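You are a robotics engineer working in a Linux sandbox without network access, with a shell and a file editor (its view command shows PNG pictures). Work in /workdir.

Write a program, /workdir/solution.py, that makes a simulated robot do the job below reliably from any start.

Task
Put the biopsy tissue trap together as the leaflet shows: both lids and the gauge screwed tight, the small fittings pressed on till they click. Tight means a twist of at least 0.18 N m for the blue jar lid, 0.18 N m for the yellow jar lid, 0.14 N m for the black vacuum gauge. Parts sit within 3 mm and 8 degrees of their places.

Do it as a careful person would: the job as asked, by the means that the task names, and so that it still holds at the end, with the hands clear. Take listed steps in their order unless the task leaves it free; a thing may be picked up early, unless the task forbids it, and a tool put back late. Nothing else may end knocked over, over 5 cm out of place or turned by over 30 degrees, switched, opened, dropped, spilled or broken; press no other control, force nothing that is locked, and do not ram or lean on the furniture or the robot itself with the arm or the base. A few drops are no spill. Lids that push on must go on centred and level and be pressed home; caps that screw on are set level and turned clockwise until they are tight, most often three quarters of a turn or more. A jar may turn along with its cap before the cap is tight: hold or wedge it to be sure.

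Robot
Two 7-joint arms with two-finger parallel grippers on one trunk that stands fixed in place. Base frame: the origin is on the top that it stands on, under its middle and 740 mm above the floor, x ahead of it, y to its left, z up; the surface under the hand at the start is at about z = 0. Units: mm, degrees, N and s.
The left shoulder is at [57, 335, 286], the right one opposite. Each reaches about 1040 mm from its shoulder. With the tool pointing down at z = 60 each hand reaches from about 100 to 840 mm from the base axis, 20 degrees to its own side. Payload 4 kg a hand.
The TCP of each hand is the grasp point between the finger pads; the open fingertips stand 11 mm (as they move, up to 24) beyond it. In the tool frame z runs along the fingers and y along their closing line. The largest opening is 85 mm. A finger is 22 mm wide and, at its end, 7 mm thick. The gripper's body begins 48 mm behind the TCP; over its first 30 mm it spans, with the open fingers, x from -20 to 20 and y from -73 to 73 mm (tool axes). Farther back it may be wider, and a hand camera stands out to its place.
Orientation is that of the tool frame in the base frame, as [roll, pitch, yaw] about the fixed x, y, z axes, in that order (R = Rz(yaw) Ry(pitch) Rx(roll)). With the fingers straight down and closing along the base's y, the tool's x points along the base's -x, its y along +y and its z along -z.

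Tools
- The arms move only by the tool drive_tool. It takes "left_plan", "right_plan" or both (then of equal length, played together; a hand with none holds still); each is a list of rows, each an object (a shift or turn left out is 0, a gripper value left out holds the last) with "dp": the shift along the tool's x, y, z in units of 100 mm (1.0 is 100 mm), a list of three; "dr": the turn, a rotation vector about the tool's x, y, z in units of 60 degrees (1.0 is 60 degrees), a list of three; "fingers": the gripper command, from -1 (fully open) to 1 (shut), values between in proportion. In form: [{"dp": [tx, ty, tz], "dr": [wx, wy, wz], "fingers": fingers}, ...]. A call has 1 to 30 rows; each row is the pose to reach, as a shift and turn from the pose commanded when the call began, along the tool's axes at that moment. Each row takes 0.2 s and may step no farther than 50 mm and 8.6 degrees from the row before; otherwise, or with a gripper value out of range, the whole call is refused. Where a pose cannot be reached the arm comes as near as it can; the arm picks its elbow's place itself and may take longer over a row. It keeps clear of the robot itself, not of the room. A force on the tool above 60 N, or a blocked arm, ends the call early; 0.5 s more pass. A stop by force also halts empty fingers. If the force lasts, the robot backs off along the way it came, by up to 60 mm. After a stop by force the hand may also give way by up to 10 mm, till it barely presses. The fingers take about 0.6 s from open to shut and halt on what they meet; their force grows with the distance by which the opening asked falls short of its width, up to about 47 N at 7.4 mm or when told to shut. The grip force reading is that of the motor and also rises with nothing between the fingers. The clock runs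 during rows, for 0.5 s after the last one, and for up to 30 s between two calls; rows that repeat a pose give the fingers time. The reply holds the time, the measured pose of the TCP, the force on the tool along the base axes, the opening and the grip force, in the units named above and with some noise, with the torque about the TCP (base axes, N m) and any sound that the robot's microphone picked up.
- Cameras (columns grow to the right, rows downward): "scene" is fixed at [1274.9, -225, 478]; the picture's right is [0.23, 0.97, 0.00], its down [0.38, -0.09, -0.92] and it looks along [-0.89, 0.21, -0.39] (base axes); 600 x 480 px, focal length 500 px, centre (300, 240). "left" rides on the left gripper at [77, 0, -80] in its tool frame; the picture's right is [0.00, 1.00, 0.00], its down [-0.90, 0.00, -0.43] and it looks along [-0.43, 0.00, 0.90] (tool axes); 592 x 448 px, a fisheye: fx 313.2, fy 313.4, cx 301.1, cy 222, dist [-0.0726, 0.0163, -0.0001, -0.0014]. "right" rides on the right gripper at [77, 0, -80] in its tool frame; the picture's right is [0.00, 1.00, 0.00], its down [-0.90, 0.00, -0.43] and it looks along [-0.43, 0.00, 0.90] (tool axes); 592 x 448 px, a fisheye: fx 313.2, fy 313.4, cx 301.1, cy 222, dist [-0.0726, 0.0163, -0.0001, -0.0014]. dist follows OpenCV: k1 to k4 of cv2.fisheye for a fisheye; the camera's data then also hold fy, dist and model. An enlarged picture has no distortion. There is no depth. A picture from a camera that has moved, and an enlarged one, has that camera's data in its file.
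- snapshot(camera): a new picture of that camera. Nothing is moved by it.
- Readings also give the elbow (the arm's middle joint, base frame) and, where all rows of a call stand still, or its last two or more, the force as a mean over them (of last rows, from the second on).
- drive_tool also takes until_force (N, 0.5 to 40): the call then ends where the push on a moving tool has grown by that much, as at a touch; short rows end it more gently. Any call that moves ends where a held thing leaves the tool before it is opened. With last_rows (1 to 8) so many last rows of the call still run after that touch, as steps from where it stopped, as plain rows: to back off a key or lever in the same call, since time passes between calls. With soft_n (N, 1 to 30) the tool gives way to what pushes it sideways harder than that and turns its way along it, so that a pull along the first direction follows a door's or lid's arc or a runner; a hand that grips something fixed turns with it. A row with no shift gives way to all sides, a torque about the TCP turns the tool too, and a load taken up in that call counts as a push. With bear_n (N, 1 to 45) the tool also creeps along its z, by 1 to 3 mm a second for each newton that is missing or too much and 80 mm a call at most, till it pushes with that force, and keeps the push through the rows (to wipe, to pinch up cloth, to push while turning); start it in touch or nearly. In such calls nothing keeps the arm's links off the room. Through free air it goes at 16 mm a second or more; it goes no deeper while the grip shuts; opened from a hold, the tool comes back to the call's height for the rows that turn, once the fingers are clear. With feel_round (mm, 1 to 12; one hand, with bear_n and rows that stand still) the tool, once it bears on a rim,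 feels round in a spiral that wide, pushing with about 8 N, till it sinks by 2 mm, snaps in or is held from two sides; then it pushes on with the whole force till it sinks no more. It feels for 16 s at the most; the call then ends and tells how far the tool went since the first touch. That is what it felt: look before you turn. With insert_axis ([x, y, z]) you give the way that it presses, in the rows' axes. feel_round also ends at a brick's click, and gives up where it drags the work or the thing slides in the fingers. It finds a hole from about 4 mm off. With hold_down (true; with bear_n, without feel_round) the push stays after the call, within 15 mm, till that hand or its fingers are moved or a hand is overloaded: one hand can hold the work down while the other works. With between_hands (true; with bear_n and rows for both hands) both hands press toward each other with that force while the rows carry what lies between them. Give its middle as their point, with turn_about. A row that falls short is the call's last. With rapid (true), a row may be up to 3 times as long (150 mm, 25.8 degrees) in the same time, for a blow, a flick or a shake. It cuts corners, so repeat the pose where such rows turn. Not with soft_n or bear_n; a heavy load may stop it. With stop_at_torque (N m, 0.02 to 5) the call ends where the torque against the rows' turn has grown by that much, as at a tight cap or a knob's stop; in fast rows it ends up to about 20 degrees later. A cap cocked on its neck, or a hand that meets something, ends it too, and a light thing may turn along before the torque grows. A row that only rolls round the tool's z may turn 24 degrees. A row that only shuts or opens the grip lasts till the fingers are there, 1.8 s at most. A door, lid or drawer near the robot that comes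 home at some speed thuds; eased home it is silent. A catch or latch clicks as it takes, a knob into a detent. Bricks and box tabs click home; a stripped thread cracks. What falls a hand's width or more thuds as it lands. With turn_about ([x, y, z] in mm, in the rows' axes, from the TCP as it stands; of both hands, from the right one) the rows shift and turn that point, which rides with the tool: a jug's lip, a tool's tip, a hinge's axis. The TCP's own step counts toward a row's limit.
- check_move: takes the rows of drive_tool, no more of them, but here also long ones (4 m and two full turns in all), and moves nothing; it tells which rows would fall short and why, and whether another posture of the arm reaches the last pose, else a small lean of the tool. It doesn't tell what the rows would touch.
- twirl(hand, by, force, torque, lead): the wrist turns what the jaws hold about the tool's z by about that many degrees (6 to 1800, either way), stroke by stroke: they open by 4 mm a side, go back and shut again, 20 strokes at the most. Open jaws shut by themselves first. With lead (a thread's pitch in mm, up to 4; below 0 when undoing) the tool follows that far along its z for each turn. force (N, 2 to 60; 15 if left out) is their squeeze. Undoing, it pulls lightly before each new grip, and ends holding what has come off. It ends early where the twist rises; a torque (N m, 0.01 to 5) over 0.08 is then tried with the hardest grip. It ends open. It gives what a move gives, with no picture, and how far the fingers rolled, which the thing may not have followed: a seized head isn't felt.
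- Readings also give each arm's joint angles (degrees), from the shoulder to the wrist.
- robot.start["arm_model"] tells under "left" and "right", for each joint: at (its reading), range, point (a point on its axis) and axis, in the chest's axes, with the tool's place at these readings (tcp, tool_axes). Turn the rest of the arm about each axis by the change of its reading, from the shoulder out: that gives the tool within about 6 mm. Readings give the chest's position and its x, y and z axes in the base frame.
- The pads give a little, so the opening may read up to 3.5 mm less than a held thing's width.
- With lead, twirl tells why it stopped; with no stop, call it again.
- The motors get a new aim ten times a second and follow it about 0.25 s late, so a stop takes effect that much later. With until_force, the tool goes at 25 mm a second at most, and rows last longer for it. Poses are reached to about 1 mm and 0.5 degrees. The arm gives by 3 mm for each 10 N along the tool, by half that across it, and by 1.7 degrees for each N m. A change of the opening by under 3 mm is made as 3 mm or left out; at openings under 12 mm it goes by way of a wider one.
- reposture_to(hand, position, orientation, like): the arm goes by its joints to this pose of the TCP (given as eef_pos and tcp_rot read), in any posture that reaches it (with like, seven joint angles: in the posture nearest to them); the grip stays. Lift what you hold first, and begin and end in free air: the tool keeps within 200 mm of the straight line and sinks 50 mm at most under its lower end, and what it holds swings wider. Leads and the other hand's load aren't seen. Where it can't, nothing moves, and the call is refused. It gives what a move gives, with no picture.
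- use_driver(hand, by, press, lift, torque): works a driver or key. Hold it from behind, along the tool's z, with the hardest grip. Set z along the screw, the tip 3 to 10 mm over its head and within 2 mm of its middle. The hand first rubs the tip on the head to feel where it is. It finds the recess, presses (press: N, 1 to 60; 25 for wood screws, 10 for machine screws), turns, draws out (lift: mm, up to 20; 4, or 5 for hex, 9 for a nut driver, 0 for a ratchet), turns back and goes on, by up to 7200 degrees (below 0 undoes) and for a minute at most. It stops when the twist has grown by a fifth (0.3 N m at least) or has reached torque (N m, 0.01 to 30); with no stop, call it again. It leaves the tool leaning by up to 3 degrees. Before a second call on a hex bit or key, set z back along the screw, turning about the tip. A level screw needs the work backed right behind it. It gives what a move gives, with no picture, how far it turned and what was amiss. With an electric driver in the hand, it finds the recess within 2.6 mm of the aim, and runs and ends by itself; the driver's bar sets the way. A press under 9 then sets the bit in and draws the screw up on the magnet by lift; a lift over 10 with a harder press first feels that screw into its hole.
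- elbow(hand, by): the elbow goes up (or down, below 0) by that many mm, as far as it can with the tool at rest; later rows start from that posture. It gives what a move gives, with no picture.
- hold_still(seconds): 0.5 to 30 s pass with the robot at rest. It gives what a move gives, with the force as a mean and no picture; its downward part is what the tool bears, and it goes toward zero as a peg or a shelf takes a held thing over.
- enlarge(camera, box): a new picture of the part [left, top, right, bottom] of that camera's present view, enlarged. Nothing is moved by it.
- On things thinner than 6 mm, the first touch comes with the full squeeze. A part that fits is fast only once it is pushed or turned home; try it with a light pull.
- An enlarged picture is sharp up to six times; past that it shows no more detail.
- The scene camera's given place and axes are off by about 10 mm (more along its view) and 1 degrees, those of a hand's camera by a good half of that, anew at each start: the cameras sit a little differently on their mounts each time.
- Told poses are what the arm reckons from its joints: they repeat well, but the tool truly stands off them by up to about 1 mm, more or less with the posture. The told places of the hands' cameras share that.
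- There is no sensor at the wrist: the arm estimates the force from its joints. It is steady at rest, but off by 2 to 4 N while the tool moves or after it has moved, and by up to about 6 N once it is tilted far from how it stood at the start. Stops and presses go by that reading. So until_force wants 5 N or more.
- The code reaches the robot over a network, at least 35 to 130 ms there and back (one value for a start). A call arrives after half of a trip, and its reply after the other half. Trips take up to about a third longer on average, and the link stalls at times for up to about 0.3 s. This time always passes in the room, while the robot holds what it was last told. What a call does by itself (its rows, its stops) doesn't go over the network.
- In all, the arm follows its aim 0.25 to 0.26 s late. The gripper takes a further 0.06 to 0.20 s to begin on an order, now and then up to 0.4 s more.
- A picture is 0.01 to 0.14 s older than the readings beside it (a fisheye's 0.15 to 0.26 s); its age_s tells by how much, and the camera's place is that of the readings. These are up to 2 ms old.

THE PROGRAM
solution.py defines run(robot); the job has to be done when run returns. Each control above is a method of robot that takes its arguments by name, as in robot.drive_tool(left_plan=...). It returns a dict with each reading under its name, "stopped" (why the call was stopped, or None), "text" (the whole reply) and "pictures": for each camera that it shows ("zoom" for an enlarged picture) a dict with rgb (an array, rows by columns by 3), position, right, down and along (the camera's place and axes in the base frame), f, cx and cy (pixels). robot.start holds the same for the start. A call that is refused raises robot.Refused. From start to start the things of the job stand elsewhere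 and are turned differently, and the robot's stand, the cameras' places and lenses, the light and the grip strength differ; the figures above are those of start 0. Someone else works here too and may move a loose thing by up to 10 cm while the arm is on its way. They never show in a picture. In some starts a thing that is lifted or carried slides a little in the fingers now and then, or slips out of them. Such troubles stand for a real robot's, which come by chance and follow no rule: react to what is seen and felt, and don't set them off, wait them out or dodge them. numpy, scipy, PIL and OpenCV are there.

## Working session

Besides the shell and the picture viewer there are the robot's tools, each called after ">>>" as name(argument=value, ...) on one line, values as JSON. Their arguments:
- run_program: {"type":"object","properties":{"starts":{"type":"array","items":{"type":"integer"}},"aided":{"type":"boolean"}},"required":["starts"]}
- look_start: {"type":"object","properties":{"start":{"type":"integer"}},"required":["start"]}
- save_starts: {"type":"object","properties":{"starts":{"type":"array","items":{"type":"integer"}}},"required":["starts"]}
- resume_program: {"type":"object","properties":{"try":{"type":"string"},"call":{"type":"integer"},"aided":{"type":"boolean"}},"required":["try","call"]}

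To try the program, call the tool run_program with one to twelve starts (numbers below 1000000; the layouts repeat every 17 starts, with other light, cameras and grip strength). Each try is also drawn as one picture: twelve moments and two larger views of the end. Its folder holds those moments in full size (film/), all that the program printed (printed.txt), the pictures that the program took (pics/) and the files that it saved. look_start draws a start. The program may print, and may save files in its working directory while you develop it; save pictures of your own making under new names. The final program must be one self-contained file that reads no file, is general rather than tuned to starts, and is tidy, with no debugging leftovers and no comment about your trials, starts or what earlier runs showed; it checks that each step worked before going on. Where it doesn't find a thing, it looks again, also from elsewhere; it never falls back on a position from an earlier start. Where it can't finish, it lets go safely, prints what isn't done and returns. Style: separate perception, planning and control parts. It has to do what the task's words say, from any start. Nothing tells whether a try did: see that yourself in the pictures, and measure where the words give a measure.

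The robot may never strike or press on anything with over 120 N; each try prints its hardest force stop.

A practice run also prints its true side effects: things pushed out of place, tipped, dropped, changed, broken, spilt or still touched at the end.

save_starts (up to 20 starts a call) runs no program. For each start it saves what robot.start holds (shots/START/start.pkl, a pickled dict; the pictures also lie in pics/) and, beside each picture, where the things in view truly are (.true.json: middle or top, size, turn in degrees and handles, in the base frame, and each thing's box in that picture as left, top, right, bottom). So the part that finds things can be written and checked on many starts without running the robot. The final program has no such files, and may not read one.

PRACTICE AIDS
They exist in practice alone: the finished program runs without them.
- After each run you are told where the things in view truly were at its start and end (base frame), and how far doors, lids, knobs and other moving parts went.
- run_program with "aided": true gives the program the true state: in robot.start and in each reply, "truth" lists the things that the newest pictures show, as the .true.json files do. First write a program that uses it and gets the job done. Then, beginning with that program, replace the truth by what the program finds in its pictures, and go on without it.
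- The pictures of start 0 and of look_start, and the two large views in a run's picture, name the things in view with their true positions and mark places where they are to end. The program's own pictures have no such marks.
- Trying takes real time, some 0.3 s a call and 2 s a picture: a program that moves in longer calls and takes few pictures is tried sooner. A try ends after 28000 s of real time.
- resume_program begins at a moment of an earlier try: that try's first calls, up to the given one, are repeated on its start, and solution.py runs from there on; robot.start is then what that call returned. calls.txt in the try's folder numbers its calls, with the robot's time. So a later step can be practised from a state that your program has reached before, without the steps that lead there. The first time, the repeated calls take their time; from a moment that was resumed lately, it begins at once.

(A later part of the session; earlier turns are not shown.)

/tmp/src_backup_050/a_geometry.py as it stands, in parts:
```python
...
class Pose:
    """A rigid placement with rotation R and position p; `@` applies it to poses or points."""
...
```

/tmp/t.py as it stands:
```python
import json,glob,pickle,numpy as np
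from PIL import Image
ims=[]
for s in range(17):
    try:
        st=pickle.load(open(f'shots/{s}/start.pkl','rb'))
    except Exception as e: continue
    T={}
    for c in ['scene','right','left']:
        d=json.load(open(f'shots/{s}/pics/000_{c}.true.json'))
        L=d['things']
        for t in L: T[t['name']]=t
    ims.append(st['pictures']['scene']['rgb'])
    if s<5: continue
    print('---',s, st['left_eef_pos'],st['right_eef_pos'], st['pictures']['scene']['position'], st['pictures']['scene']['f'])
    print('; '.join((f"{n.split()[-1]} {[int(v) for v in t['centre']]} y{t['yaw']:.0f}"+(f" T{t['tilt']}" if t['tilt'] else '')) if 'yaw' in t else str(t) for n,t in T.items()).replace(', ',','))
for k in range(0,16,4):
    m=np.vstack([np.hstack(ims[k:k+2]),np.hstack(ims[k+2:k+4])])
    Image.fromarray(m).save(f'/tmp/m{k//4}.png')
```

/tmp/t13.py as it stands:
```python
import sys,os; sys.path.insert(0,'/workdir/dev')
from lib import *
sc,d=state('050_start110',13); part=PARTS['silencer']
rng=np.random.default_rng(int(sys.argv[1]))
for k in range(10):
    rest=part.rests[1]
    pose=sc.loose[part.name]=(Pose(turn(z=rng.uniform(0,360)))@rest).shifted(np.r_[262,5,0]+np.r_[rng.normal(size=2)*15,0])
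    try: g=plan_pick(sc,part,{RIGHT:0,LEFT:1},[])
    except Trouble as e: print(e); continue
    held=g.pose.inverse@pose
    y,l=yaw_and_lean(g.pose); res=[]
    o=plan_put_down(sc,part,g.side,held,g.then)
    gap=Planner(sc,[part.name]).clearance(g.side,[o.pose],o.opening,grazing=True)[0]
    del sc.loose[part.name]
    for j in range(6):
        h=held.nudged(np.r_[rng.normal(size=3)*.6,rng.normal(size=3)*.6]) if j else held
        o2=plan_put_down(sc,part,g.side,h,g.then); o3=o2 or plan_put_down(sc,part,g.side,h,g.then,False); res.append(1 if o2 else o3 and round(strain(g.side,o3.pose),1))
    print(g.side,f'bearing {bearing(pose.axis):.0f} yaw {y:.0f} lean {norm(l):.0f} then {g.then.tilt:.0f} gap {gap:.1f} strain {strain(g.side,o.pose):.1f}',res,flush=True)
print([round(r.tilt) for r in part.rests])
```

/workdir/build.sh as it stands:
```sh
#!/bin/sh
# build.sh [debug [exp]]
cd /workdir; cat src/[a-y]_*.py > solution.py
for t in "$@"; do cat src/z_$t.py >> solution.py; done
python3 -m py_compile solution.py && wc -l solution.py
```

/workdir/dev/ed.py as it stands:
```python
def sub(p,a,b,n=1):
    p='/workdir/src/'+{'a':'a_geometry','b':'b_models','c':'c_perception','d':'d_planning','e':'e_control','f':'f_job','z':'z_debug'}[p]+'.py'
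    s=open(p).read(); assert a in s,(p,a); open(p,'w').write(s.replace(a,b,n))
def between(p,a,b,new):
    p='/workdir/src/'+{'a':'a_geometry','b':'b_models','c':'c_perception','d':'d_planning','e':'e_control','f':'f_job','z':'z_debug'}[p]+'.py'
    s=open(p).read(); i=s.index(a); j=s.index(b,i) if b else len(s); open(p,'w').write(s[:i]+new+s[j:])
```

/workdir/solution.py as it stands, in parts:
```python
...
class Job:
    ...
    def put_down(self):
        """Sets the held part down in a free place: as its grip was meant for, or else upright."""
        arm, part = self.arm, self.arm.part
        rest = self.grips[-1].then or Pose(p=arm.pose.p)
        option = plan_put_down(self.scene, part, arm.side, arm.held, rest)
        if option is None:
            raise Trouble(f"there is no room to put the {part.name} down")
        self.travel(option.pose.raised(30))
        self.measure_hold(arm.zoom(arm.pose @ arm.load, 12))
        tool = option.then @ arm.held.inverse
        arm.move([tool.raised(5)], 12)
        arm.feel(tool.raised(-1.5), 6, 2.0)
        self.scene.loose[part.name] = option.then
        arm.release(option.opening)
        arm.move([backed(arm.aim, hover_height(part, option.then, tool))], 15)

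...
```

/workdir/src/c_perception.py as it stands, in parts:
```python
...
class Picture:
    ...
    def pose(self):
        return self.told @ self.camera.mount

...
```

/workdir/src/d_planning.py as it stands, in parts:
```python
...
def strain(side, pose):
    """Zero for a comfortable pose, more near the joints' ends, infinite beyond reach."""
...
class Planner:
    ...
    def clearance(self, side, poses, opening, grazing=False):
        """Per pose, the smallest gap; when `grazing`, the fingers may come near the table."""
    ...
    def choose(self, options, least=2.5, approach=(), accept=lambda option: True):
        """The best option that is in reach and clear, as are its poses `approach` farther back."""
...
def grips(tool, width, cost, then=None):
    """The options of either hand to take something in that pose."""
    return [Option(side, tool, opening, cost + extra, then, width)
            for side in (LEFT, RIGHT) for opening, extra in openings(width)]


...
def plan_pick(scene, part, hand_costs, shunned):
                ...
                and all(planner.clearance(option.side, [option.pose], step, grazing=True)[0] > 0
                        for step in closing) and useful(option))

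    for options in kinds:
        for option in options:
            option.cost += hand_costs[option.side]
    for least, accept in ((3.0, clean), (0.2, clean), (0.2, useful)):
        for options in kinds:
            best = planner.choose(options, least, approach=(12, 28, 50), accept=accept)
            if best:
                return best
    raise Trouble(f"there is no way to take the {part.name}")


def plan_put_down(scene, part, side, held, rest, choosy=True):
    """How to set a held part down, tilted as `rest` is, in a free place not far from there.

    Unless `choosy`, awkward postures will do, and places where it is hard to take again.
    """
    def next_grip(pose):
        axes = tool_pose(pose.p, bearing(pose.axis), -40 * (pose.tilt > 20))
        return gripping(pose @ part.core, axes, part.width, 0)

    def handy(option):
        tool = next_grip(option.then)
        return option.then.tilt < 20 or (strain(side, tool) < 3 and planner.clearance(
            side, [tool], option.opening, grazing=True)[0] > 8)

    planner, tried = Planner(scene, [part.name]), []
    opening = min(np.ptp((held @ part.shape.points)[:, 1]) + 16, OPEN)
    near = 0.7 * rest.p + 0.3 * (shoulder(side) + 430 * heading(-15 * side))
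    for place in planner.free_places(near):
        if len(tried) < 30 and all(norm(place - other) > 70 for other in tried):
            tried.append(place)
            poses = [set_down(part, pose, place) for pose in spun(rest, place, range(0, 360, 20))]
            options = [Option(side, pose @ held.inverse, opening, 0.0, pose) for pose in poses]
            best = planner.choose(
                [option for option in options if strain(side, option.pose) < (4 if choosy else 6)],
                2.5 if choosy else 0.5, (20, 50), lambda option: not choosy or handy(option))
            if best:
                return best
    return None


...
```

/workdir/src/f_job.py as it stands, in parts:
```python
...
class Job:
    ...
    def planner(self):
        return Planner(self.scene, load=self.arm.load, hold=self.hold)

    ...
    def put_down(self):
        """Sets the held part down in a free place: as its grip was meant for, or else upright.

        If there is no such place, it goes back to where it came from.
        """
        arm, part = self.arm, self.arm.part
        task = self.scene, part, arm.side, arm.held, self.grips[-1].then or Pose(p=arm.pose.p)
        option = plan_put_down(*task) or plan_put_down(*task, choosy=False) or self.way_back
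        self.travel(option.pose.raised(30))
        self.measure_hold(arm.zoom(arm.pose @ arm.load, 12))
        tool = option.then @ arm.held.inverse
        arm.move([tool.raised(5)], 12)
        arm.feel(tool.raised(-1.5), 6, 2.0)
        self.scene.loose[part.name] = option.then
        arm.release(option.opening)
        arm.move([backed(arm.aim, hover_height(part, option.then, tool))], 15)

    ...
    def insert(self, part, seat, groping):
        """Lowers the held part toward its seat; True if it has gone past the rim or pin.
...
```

```bash
cd /workdir; ls runs/054_start246/film runs/054_start249/film; python3 - <<'E'
import cv2,glob,numpy as np
for r in ('246','249'):
    fs=sorted(glob.glob(f'/workdir/runs/054_start{r}/film/*.png')); print(r,[cv2.imread(f).shape for f in fs[:2]])
E
```

```text
runs/054_start246/film:
00_0s.png
01_44s.png
02_99s.png
03_167s.png
04_234s.png
05_326s.png
06_510s.png
07_703s.png
08_915s.png
09_1070s.png
10_1254s.png
11_1408s.png

runs/054_start249/film:
00_0s.png
01_46s.png
02_102s.png
03_179s.png
04_249s.png
05_345s.png
06_532s.png
07_734s.png
08_957s.png
09_1126s.png
10_1319s.png
11_1524s.png
246 [(400, 640, 3), (400, 640, 3)]
249 [(400, 640, 3), (400, 640, 3)]
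```

```bash
cd /workdir; cat > /tmp/e2.py <<'E'
import sys; sys.path.insert(0,'/workdir/dev')
from ed import *
sub('d','rest, choosy=True):','rest, slack=0.0):')
sub('d','''    Unless `choosy`, awkward postures will do, and places where it is hard to take again.
''','''    `slack` allows for more strain, smaller gaps and places where it is hard to take again.
''')
sub('d','''            best = planner.choose(
                [option for option in options if strain(side, option.pose) < (4 if choosy else 6)],
                2.5 if choosy else 0.5, (20, 50), lambda option: not choosy or handy(option))
''','''            options = [option for option in options if strain(side, option.pose) < 4 + slack]
            best = planner.choose(options, 2.5 - slack, approach=(20, 50), accept=handy)
''')
sub('d','''        return option.then.tilt < 20 or (strain(side, tool) < 3 and planner.clearance(
            side, [tool], option.opening, grazing=True)[0] > 8)
''','''        return option.then.tilt < 20 or (strain(side, tool) < 3 + slack and planner.clearance(
            side, [tool], option.opening, grazing=True)[0] > 8 - 4 * slack)
''')
sub('f','''        task = self.scene, part, arm.side, arm.held, self.grips[-1].then or Pose(p=arm.pose.p)
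        option = plan_put_down(*task) or plan_put_down(*task, choosy=False) or self.way_back
''','''        rest = self.grips[-1].then or Pose(p=arm.pose.p)
        plans = (plan_put_down(self.scene, part, arm.side, arm.held, rest, slack)
                 for slack in (0, 0.7, 1.5))
        option = next(filter(None, plans), self.way_back)
''')
E
python3 /tmp/e2.py; awk 'length>100' src/[a-f]*.py; sed -i 's/g.then,False)/g.then,0.7)/' /tmp/t13.py; python3 /tmp/t13.py 3 | tail -3
python3 - <<'E'
import cv2,glob,numpy as np
for r in ('246','249'):
    fs=sorted(glob.glob(f'/workdir/runs/054_start{r}/film/*.png')); ims=[cv2.imread(f) for f in fs]
    cv2.imwrite(f'/tmp/f{r}.png',np.vstack([np.hstack(ims[k:k+3]) for k in (0,3,6,9)]))
E
```

```text
-1 bearing -32 yaw -32 lean 35 then 0 gap 11.6 strain 3.8 [1, np.float64(4.4), np.float64(4.4), 1, 1, np.float64(4.6)]
-1 bearing -43 yaw -43 lean 44 then 0 gap 10.5 strain 3.6 [1, 1, 1, 1, 1, 1]
[0, 90, 96, 180]
```

View /tmp/f246.png

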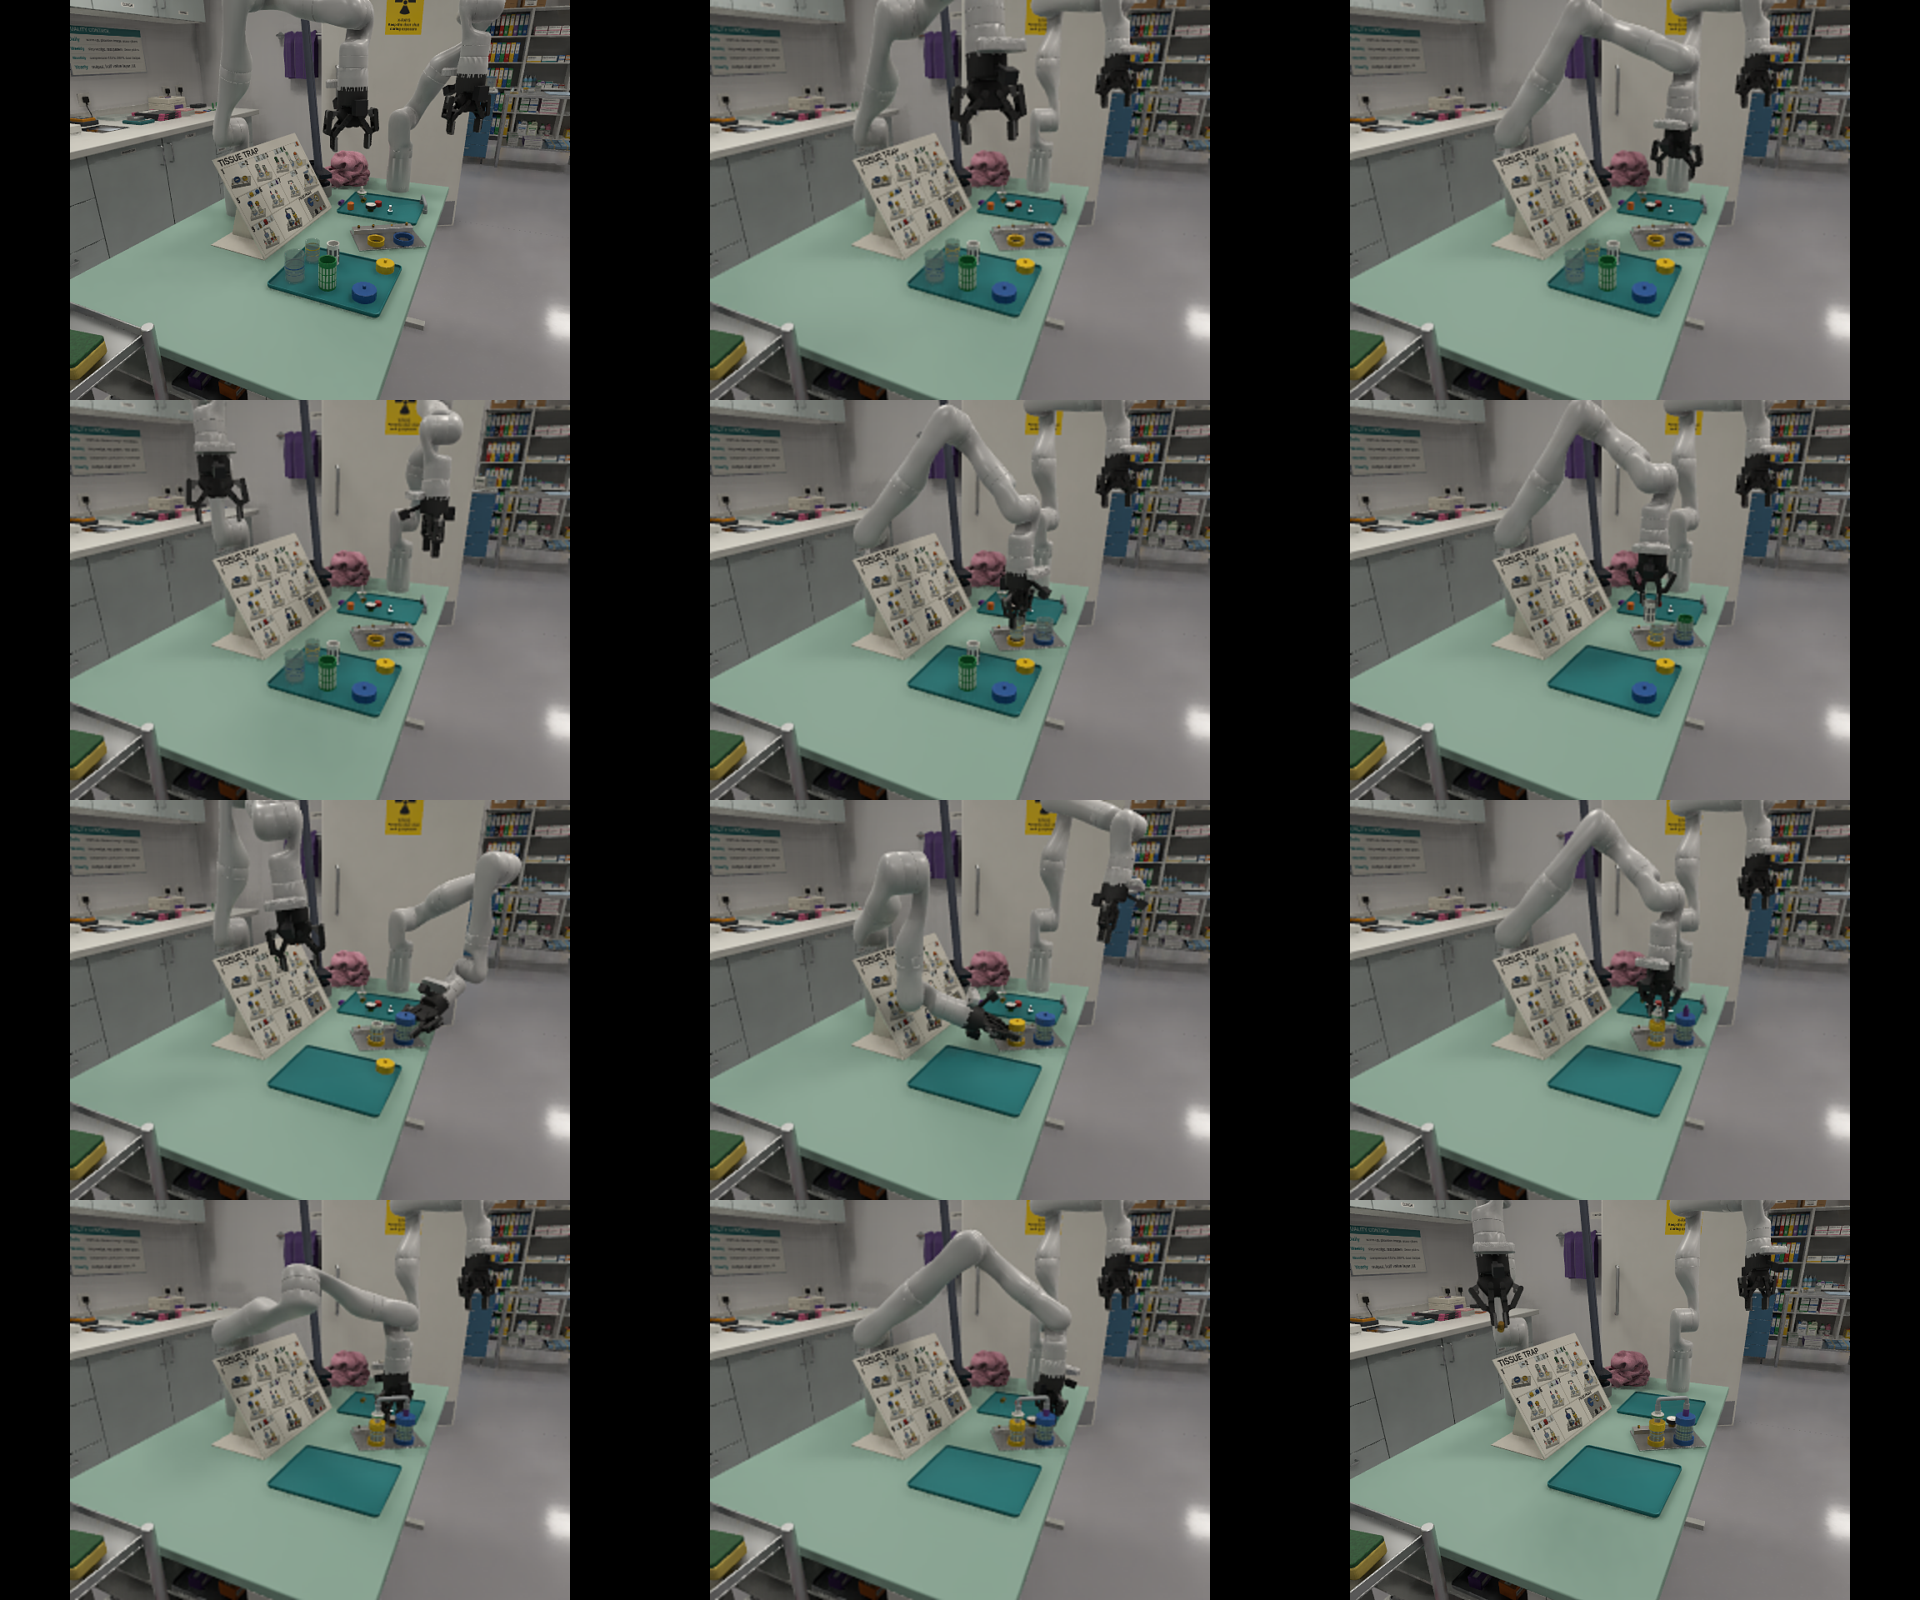

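```bash
cd /workdir; python3 - <<'E'
import cv2,glob,numpy as np
r='246'
fs=sorted(glob.glob(f'/workdir/runs/054_start{r}/film/*.png')); ims=[cv2.imread(f) for f in fs]
crops=[cv2.resize(i[130:270,200:340],None,fx=3,fy=3,interpolation=cv2.INTER_CUBIC) for i in ims]
g=[cv2.GaussianBlur(cv2.cvtColor(i,cv2.COLOR_BGR2GRAY).astype(np.float32),(0,0),1.2) for i in ims]
for box in ((205,228,275,264),(208,145,250,200)):
    x0,y0,x1,y1=box; out=[]
    for k in range(12):
        W=np.float32([[1,0,x0],[0,1,y0]])
        try: c,W=cv2.findTransformECC(g[0][y0:y1,x0:x1],g[k],W,cv2.MOTION_TRANSLATION); out.append(f'{W[0,2]-x0:.2f},{W[1,2]-y0:.2f}({c:.2f})')
        except Exception as e: out.append('x')
    print(out)
r='249'
fs=sorted(glob.glob(f'/workdir/runs/054_start{r}/film/*.png')); ims=[cv2.imread(f) for f in fs]
cv2.imwrite('/tmp/m.png',np.vstack([np.hstack([i[:,70:570] for i in ims[k:k+4]]) for k in (0,4,8)]))
E
```

```text
['-0.06,0.00(1.00)', '0.28,-0.00(0.86)', '0.35,-0.17(0.94)', '0.15,-0.08(0.86)', '0.31,-0.16(0.96)', '0.24,-0.06(0.98)', '0.26,-0.02(0.87)', '0.65,-0.11(0.95)', '0.33,-0.19(0.96)', '0.38,-0.13(0.97)', '0.32,-0.02(0.85)', '0.07,-0.04(0.83)']
['-0.04,-0.02(1.00)', '0.25,-0.01(0.97)', '0.23,-0.09(0.95)', '0.27,-0.02(0.97)', '0.25,0.00(0.96)', '0.06,-0.10(0.94)', '0.30,0.02(0.97)', '0.12,-0.04(0.97)', '0.25,-0.06(0.96)', '-0.09,0.07(0.85)', '0.16,0.06(0.93)', '0.19,-0.05(0.98)']
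```

View /tmp/m.png

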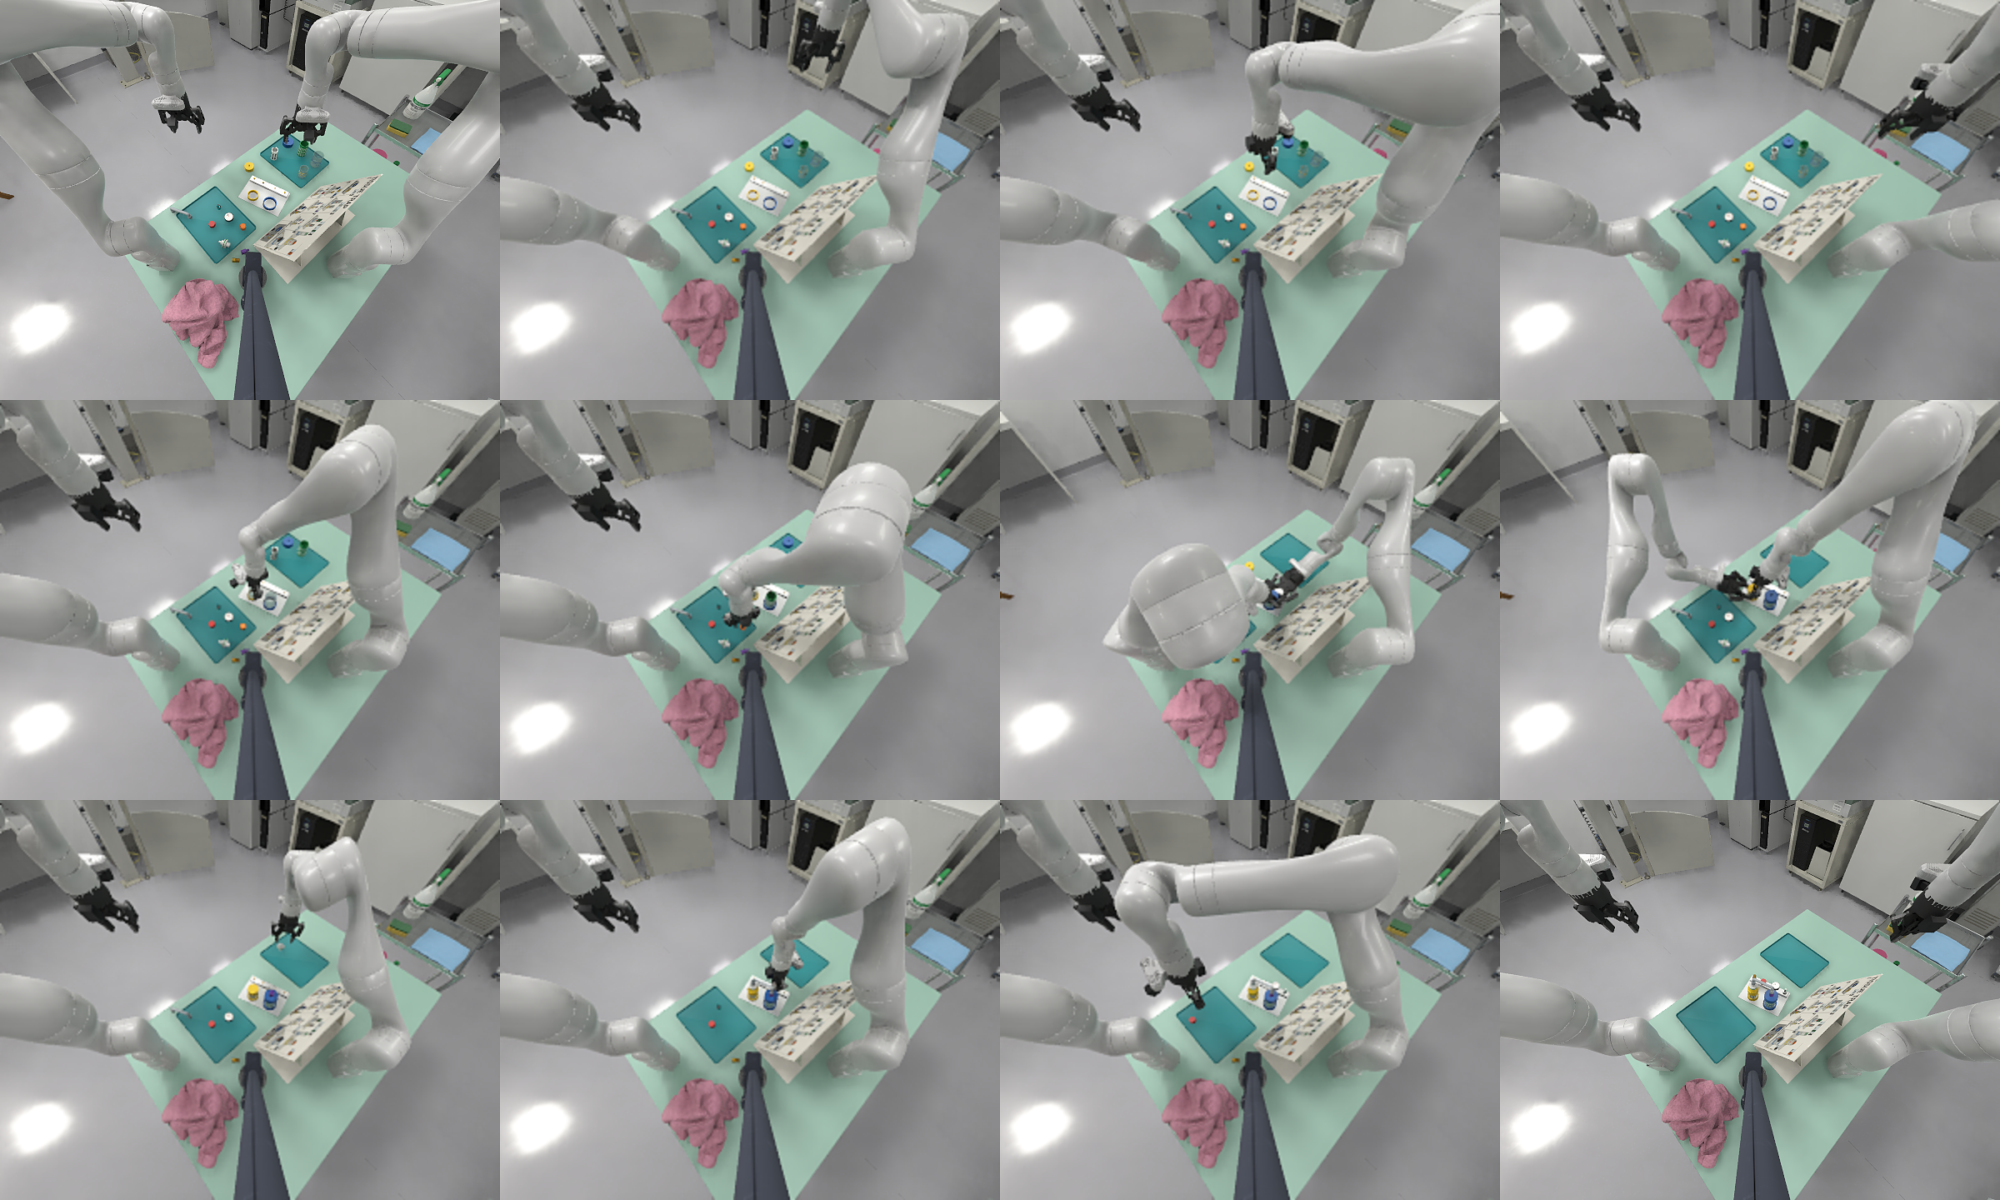

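```bash
cd /workdir; python3 - <<'E'
import cv2,glob,numpy as np
r='249'
fs=sorted(glob.glob(f'/workdir/runs/054_start{r}/film/*.png')); ims=[cv2.imread(f) for f in fs]
g=[cv2.GaussianBlur(cv2.cvtColor(i,cv2.COLOR_BGR2GRAY).astype(np.float32),(0,0),1.2) for i in ims]
for box in ((335,235,385,285),(360,195,400,235),(240,190,300,260)):
    x0,y0,x1,y1=box; out=[]
    for k in range(12):
        W=np.float32([[1,0,x0],[0,1,y0]])
        try: c,W=cv2.findTransformECC(g[1][y0:y1,x0:x1],g[k],W,cv2.MOTION_TRANSLATION); out.append(f'{W[0,2]-x0:.2f},{W[1,2]-y0:.2f}({c:.2f})')
        except Exception as e: out.append('x')
    print(out)
E
ls runs/054_start249/pics | head -8; ls runs/054_start249/pics | tail -5
```

```text
['0.05,0.08(0.98)', '0.03,0.02(1.00)', '-0.00,-0.07(1.00)', '-0.00,-0.11(1.00)', '0.04,-0.04(1.00)', '0.17,0.75(0.91)', '0.35,0.68(0.88)', '0.04,0.29(0.98)', '0.06,-0.00(1.00)', '0.05,0.04(1.00)', '0.45,0.03(0.98)', '0.04,-0.07(0.99)']
['-0.19,0.07(0.94)', '-0.05,-0.00(1.00)', '0.12,0.10(0.82)', '-0.08,0.01(0.99)', '0.12,-0.01(0.86)', '-0.05,-0.12(0.94)', '0.28,0.81(0.71)', '0.08,0.14(0.83)', '-0.17,0.05(0.98)', '-0.04,0.18(0.79)', '-0.18,-0.06(0.97)', '-0.12,0.01(0.98)']
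['-0.05,-0.14(0.96)', '-0.01,0.01(1.00)', '-0.00,-0.04(1.00)', '0.03,-0.04(1.00)', '0.03,-0.04(1.00)', '-0.20,-0.29(0.96)', 'x', '-0.23,0.16(0.89)', '0.03,0.00(0.98)', '0.36,-0.15(0.94)', '-0.24,0.15(0.79)', '0.06,-0.18(0.94)']
000_left.json
000_left.png
000_right.json
000_right.png
000_scene.json
000_scene.png
008_zoom.json
008_zoom.png
915_right.png
924_zoom.json
924_zoom.png
925_right.json
925_right.png
```

```bash
cd /workdir; ./build.sh; python3 -c "import solution" && python3 -m pyflakes solution.py 2>&1 | head; diff /tmp/solution_054.py solution.py; cp solution.py /tmp/solution_055.py
```

```text
2467 solution.py
python3.13: No module named pyflakes
1507,1508c1507,1511
< def plan_put_down(scene, part, side, held, rest):
<     """How to set a held part down, tilted as `rest` is, in a free place not far from there."""
---
> def plan_put_down(scene, part, side, held, rest, slack=0.0):
>     """How to set a held part down, tilted as `rest` is, in a free place not far from there.
> 
>     `slack` allows for more strain, smaller gaps and places where it is hard to take again.
>     """
1515,1516c1518,1519
<         return option.then.tilt < 20 or (strain(side, tool) < 3 and planner.clearance(
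<             side, [tool], option.opening, grazing=True)[0] > 8)
---
>         return option.then.tilt < 20 or (strain(side, tool) < 3 + slack and planner.clearance(
>             side, [tool], option.opening, grazing=True)[0] > 8 - 4 * slack)
1525,1528c1528,1530
<             options = [Option(side, pose @ held.inverse, opening, 0.0, pose)
<                        for pose in poses]
<             options = [option for option in options if strain(side, option.pose) < 4]
<             best = planner.choose(options, approach=(20, 50), accept=handy)
---
>             options = [Option(side, pose @ held.inverse, opening, 0.0, pose) for pose in poses]
>             options = [option for option in options if strain(side, option.pose) < 4 + slack]
>             best = planner.choose(options, 2.5 - slack, approach=(20, 50), accept=handy)
1914a1917
>         self.way_back = None        # how to leave the held part where it was taken from
2095a2099
>         self.way_back = replace(grip, pose=tool, then=pose)
2126c2130,2133
<         """Sets the held part down in a free place: as its grip was meant for, or else upright."""
---
>         """Sets the held part down in a free place: as its grip was meant for, or else upright.
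> 
>         If there is no such place, it goes back to where it came from.
>         """
2129,2131c2136,2138
<         option = plan_put_down(self.scene, part, arm.side, arm.held, rest)
<         if option is None:
<             raise Trouble(f"there is no room to put the {part.name} down")
---
>         plans = (plan_put_down(self.scene, part, arm.side, arm.held, rest, slack)
>                  for slack in (0, 0.7, 1.5))
>         option = next(filter(None, plans), self.way_back)
```

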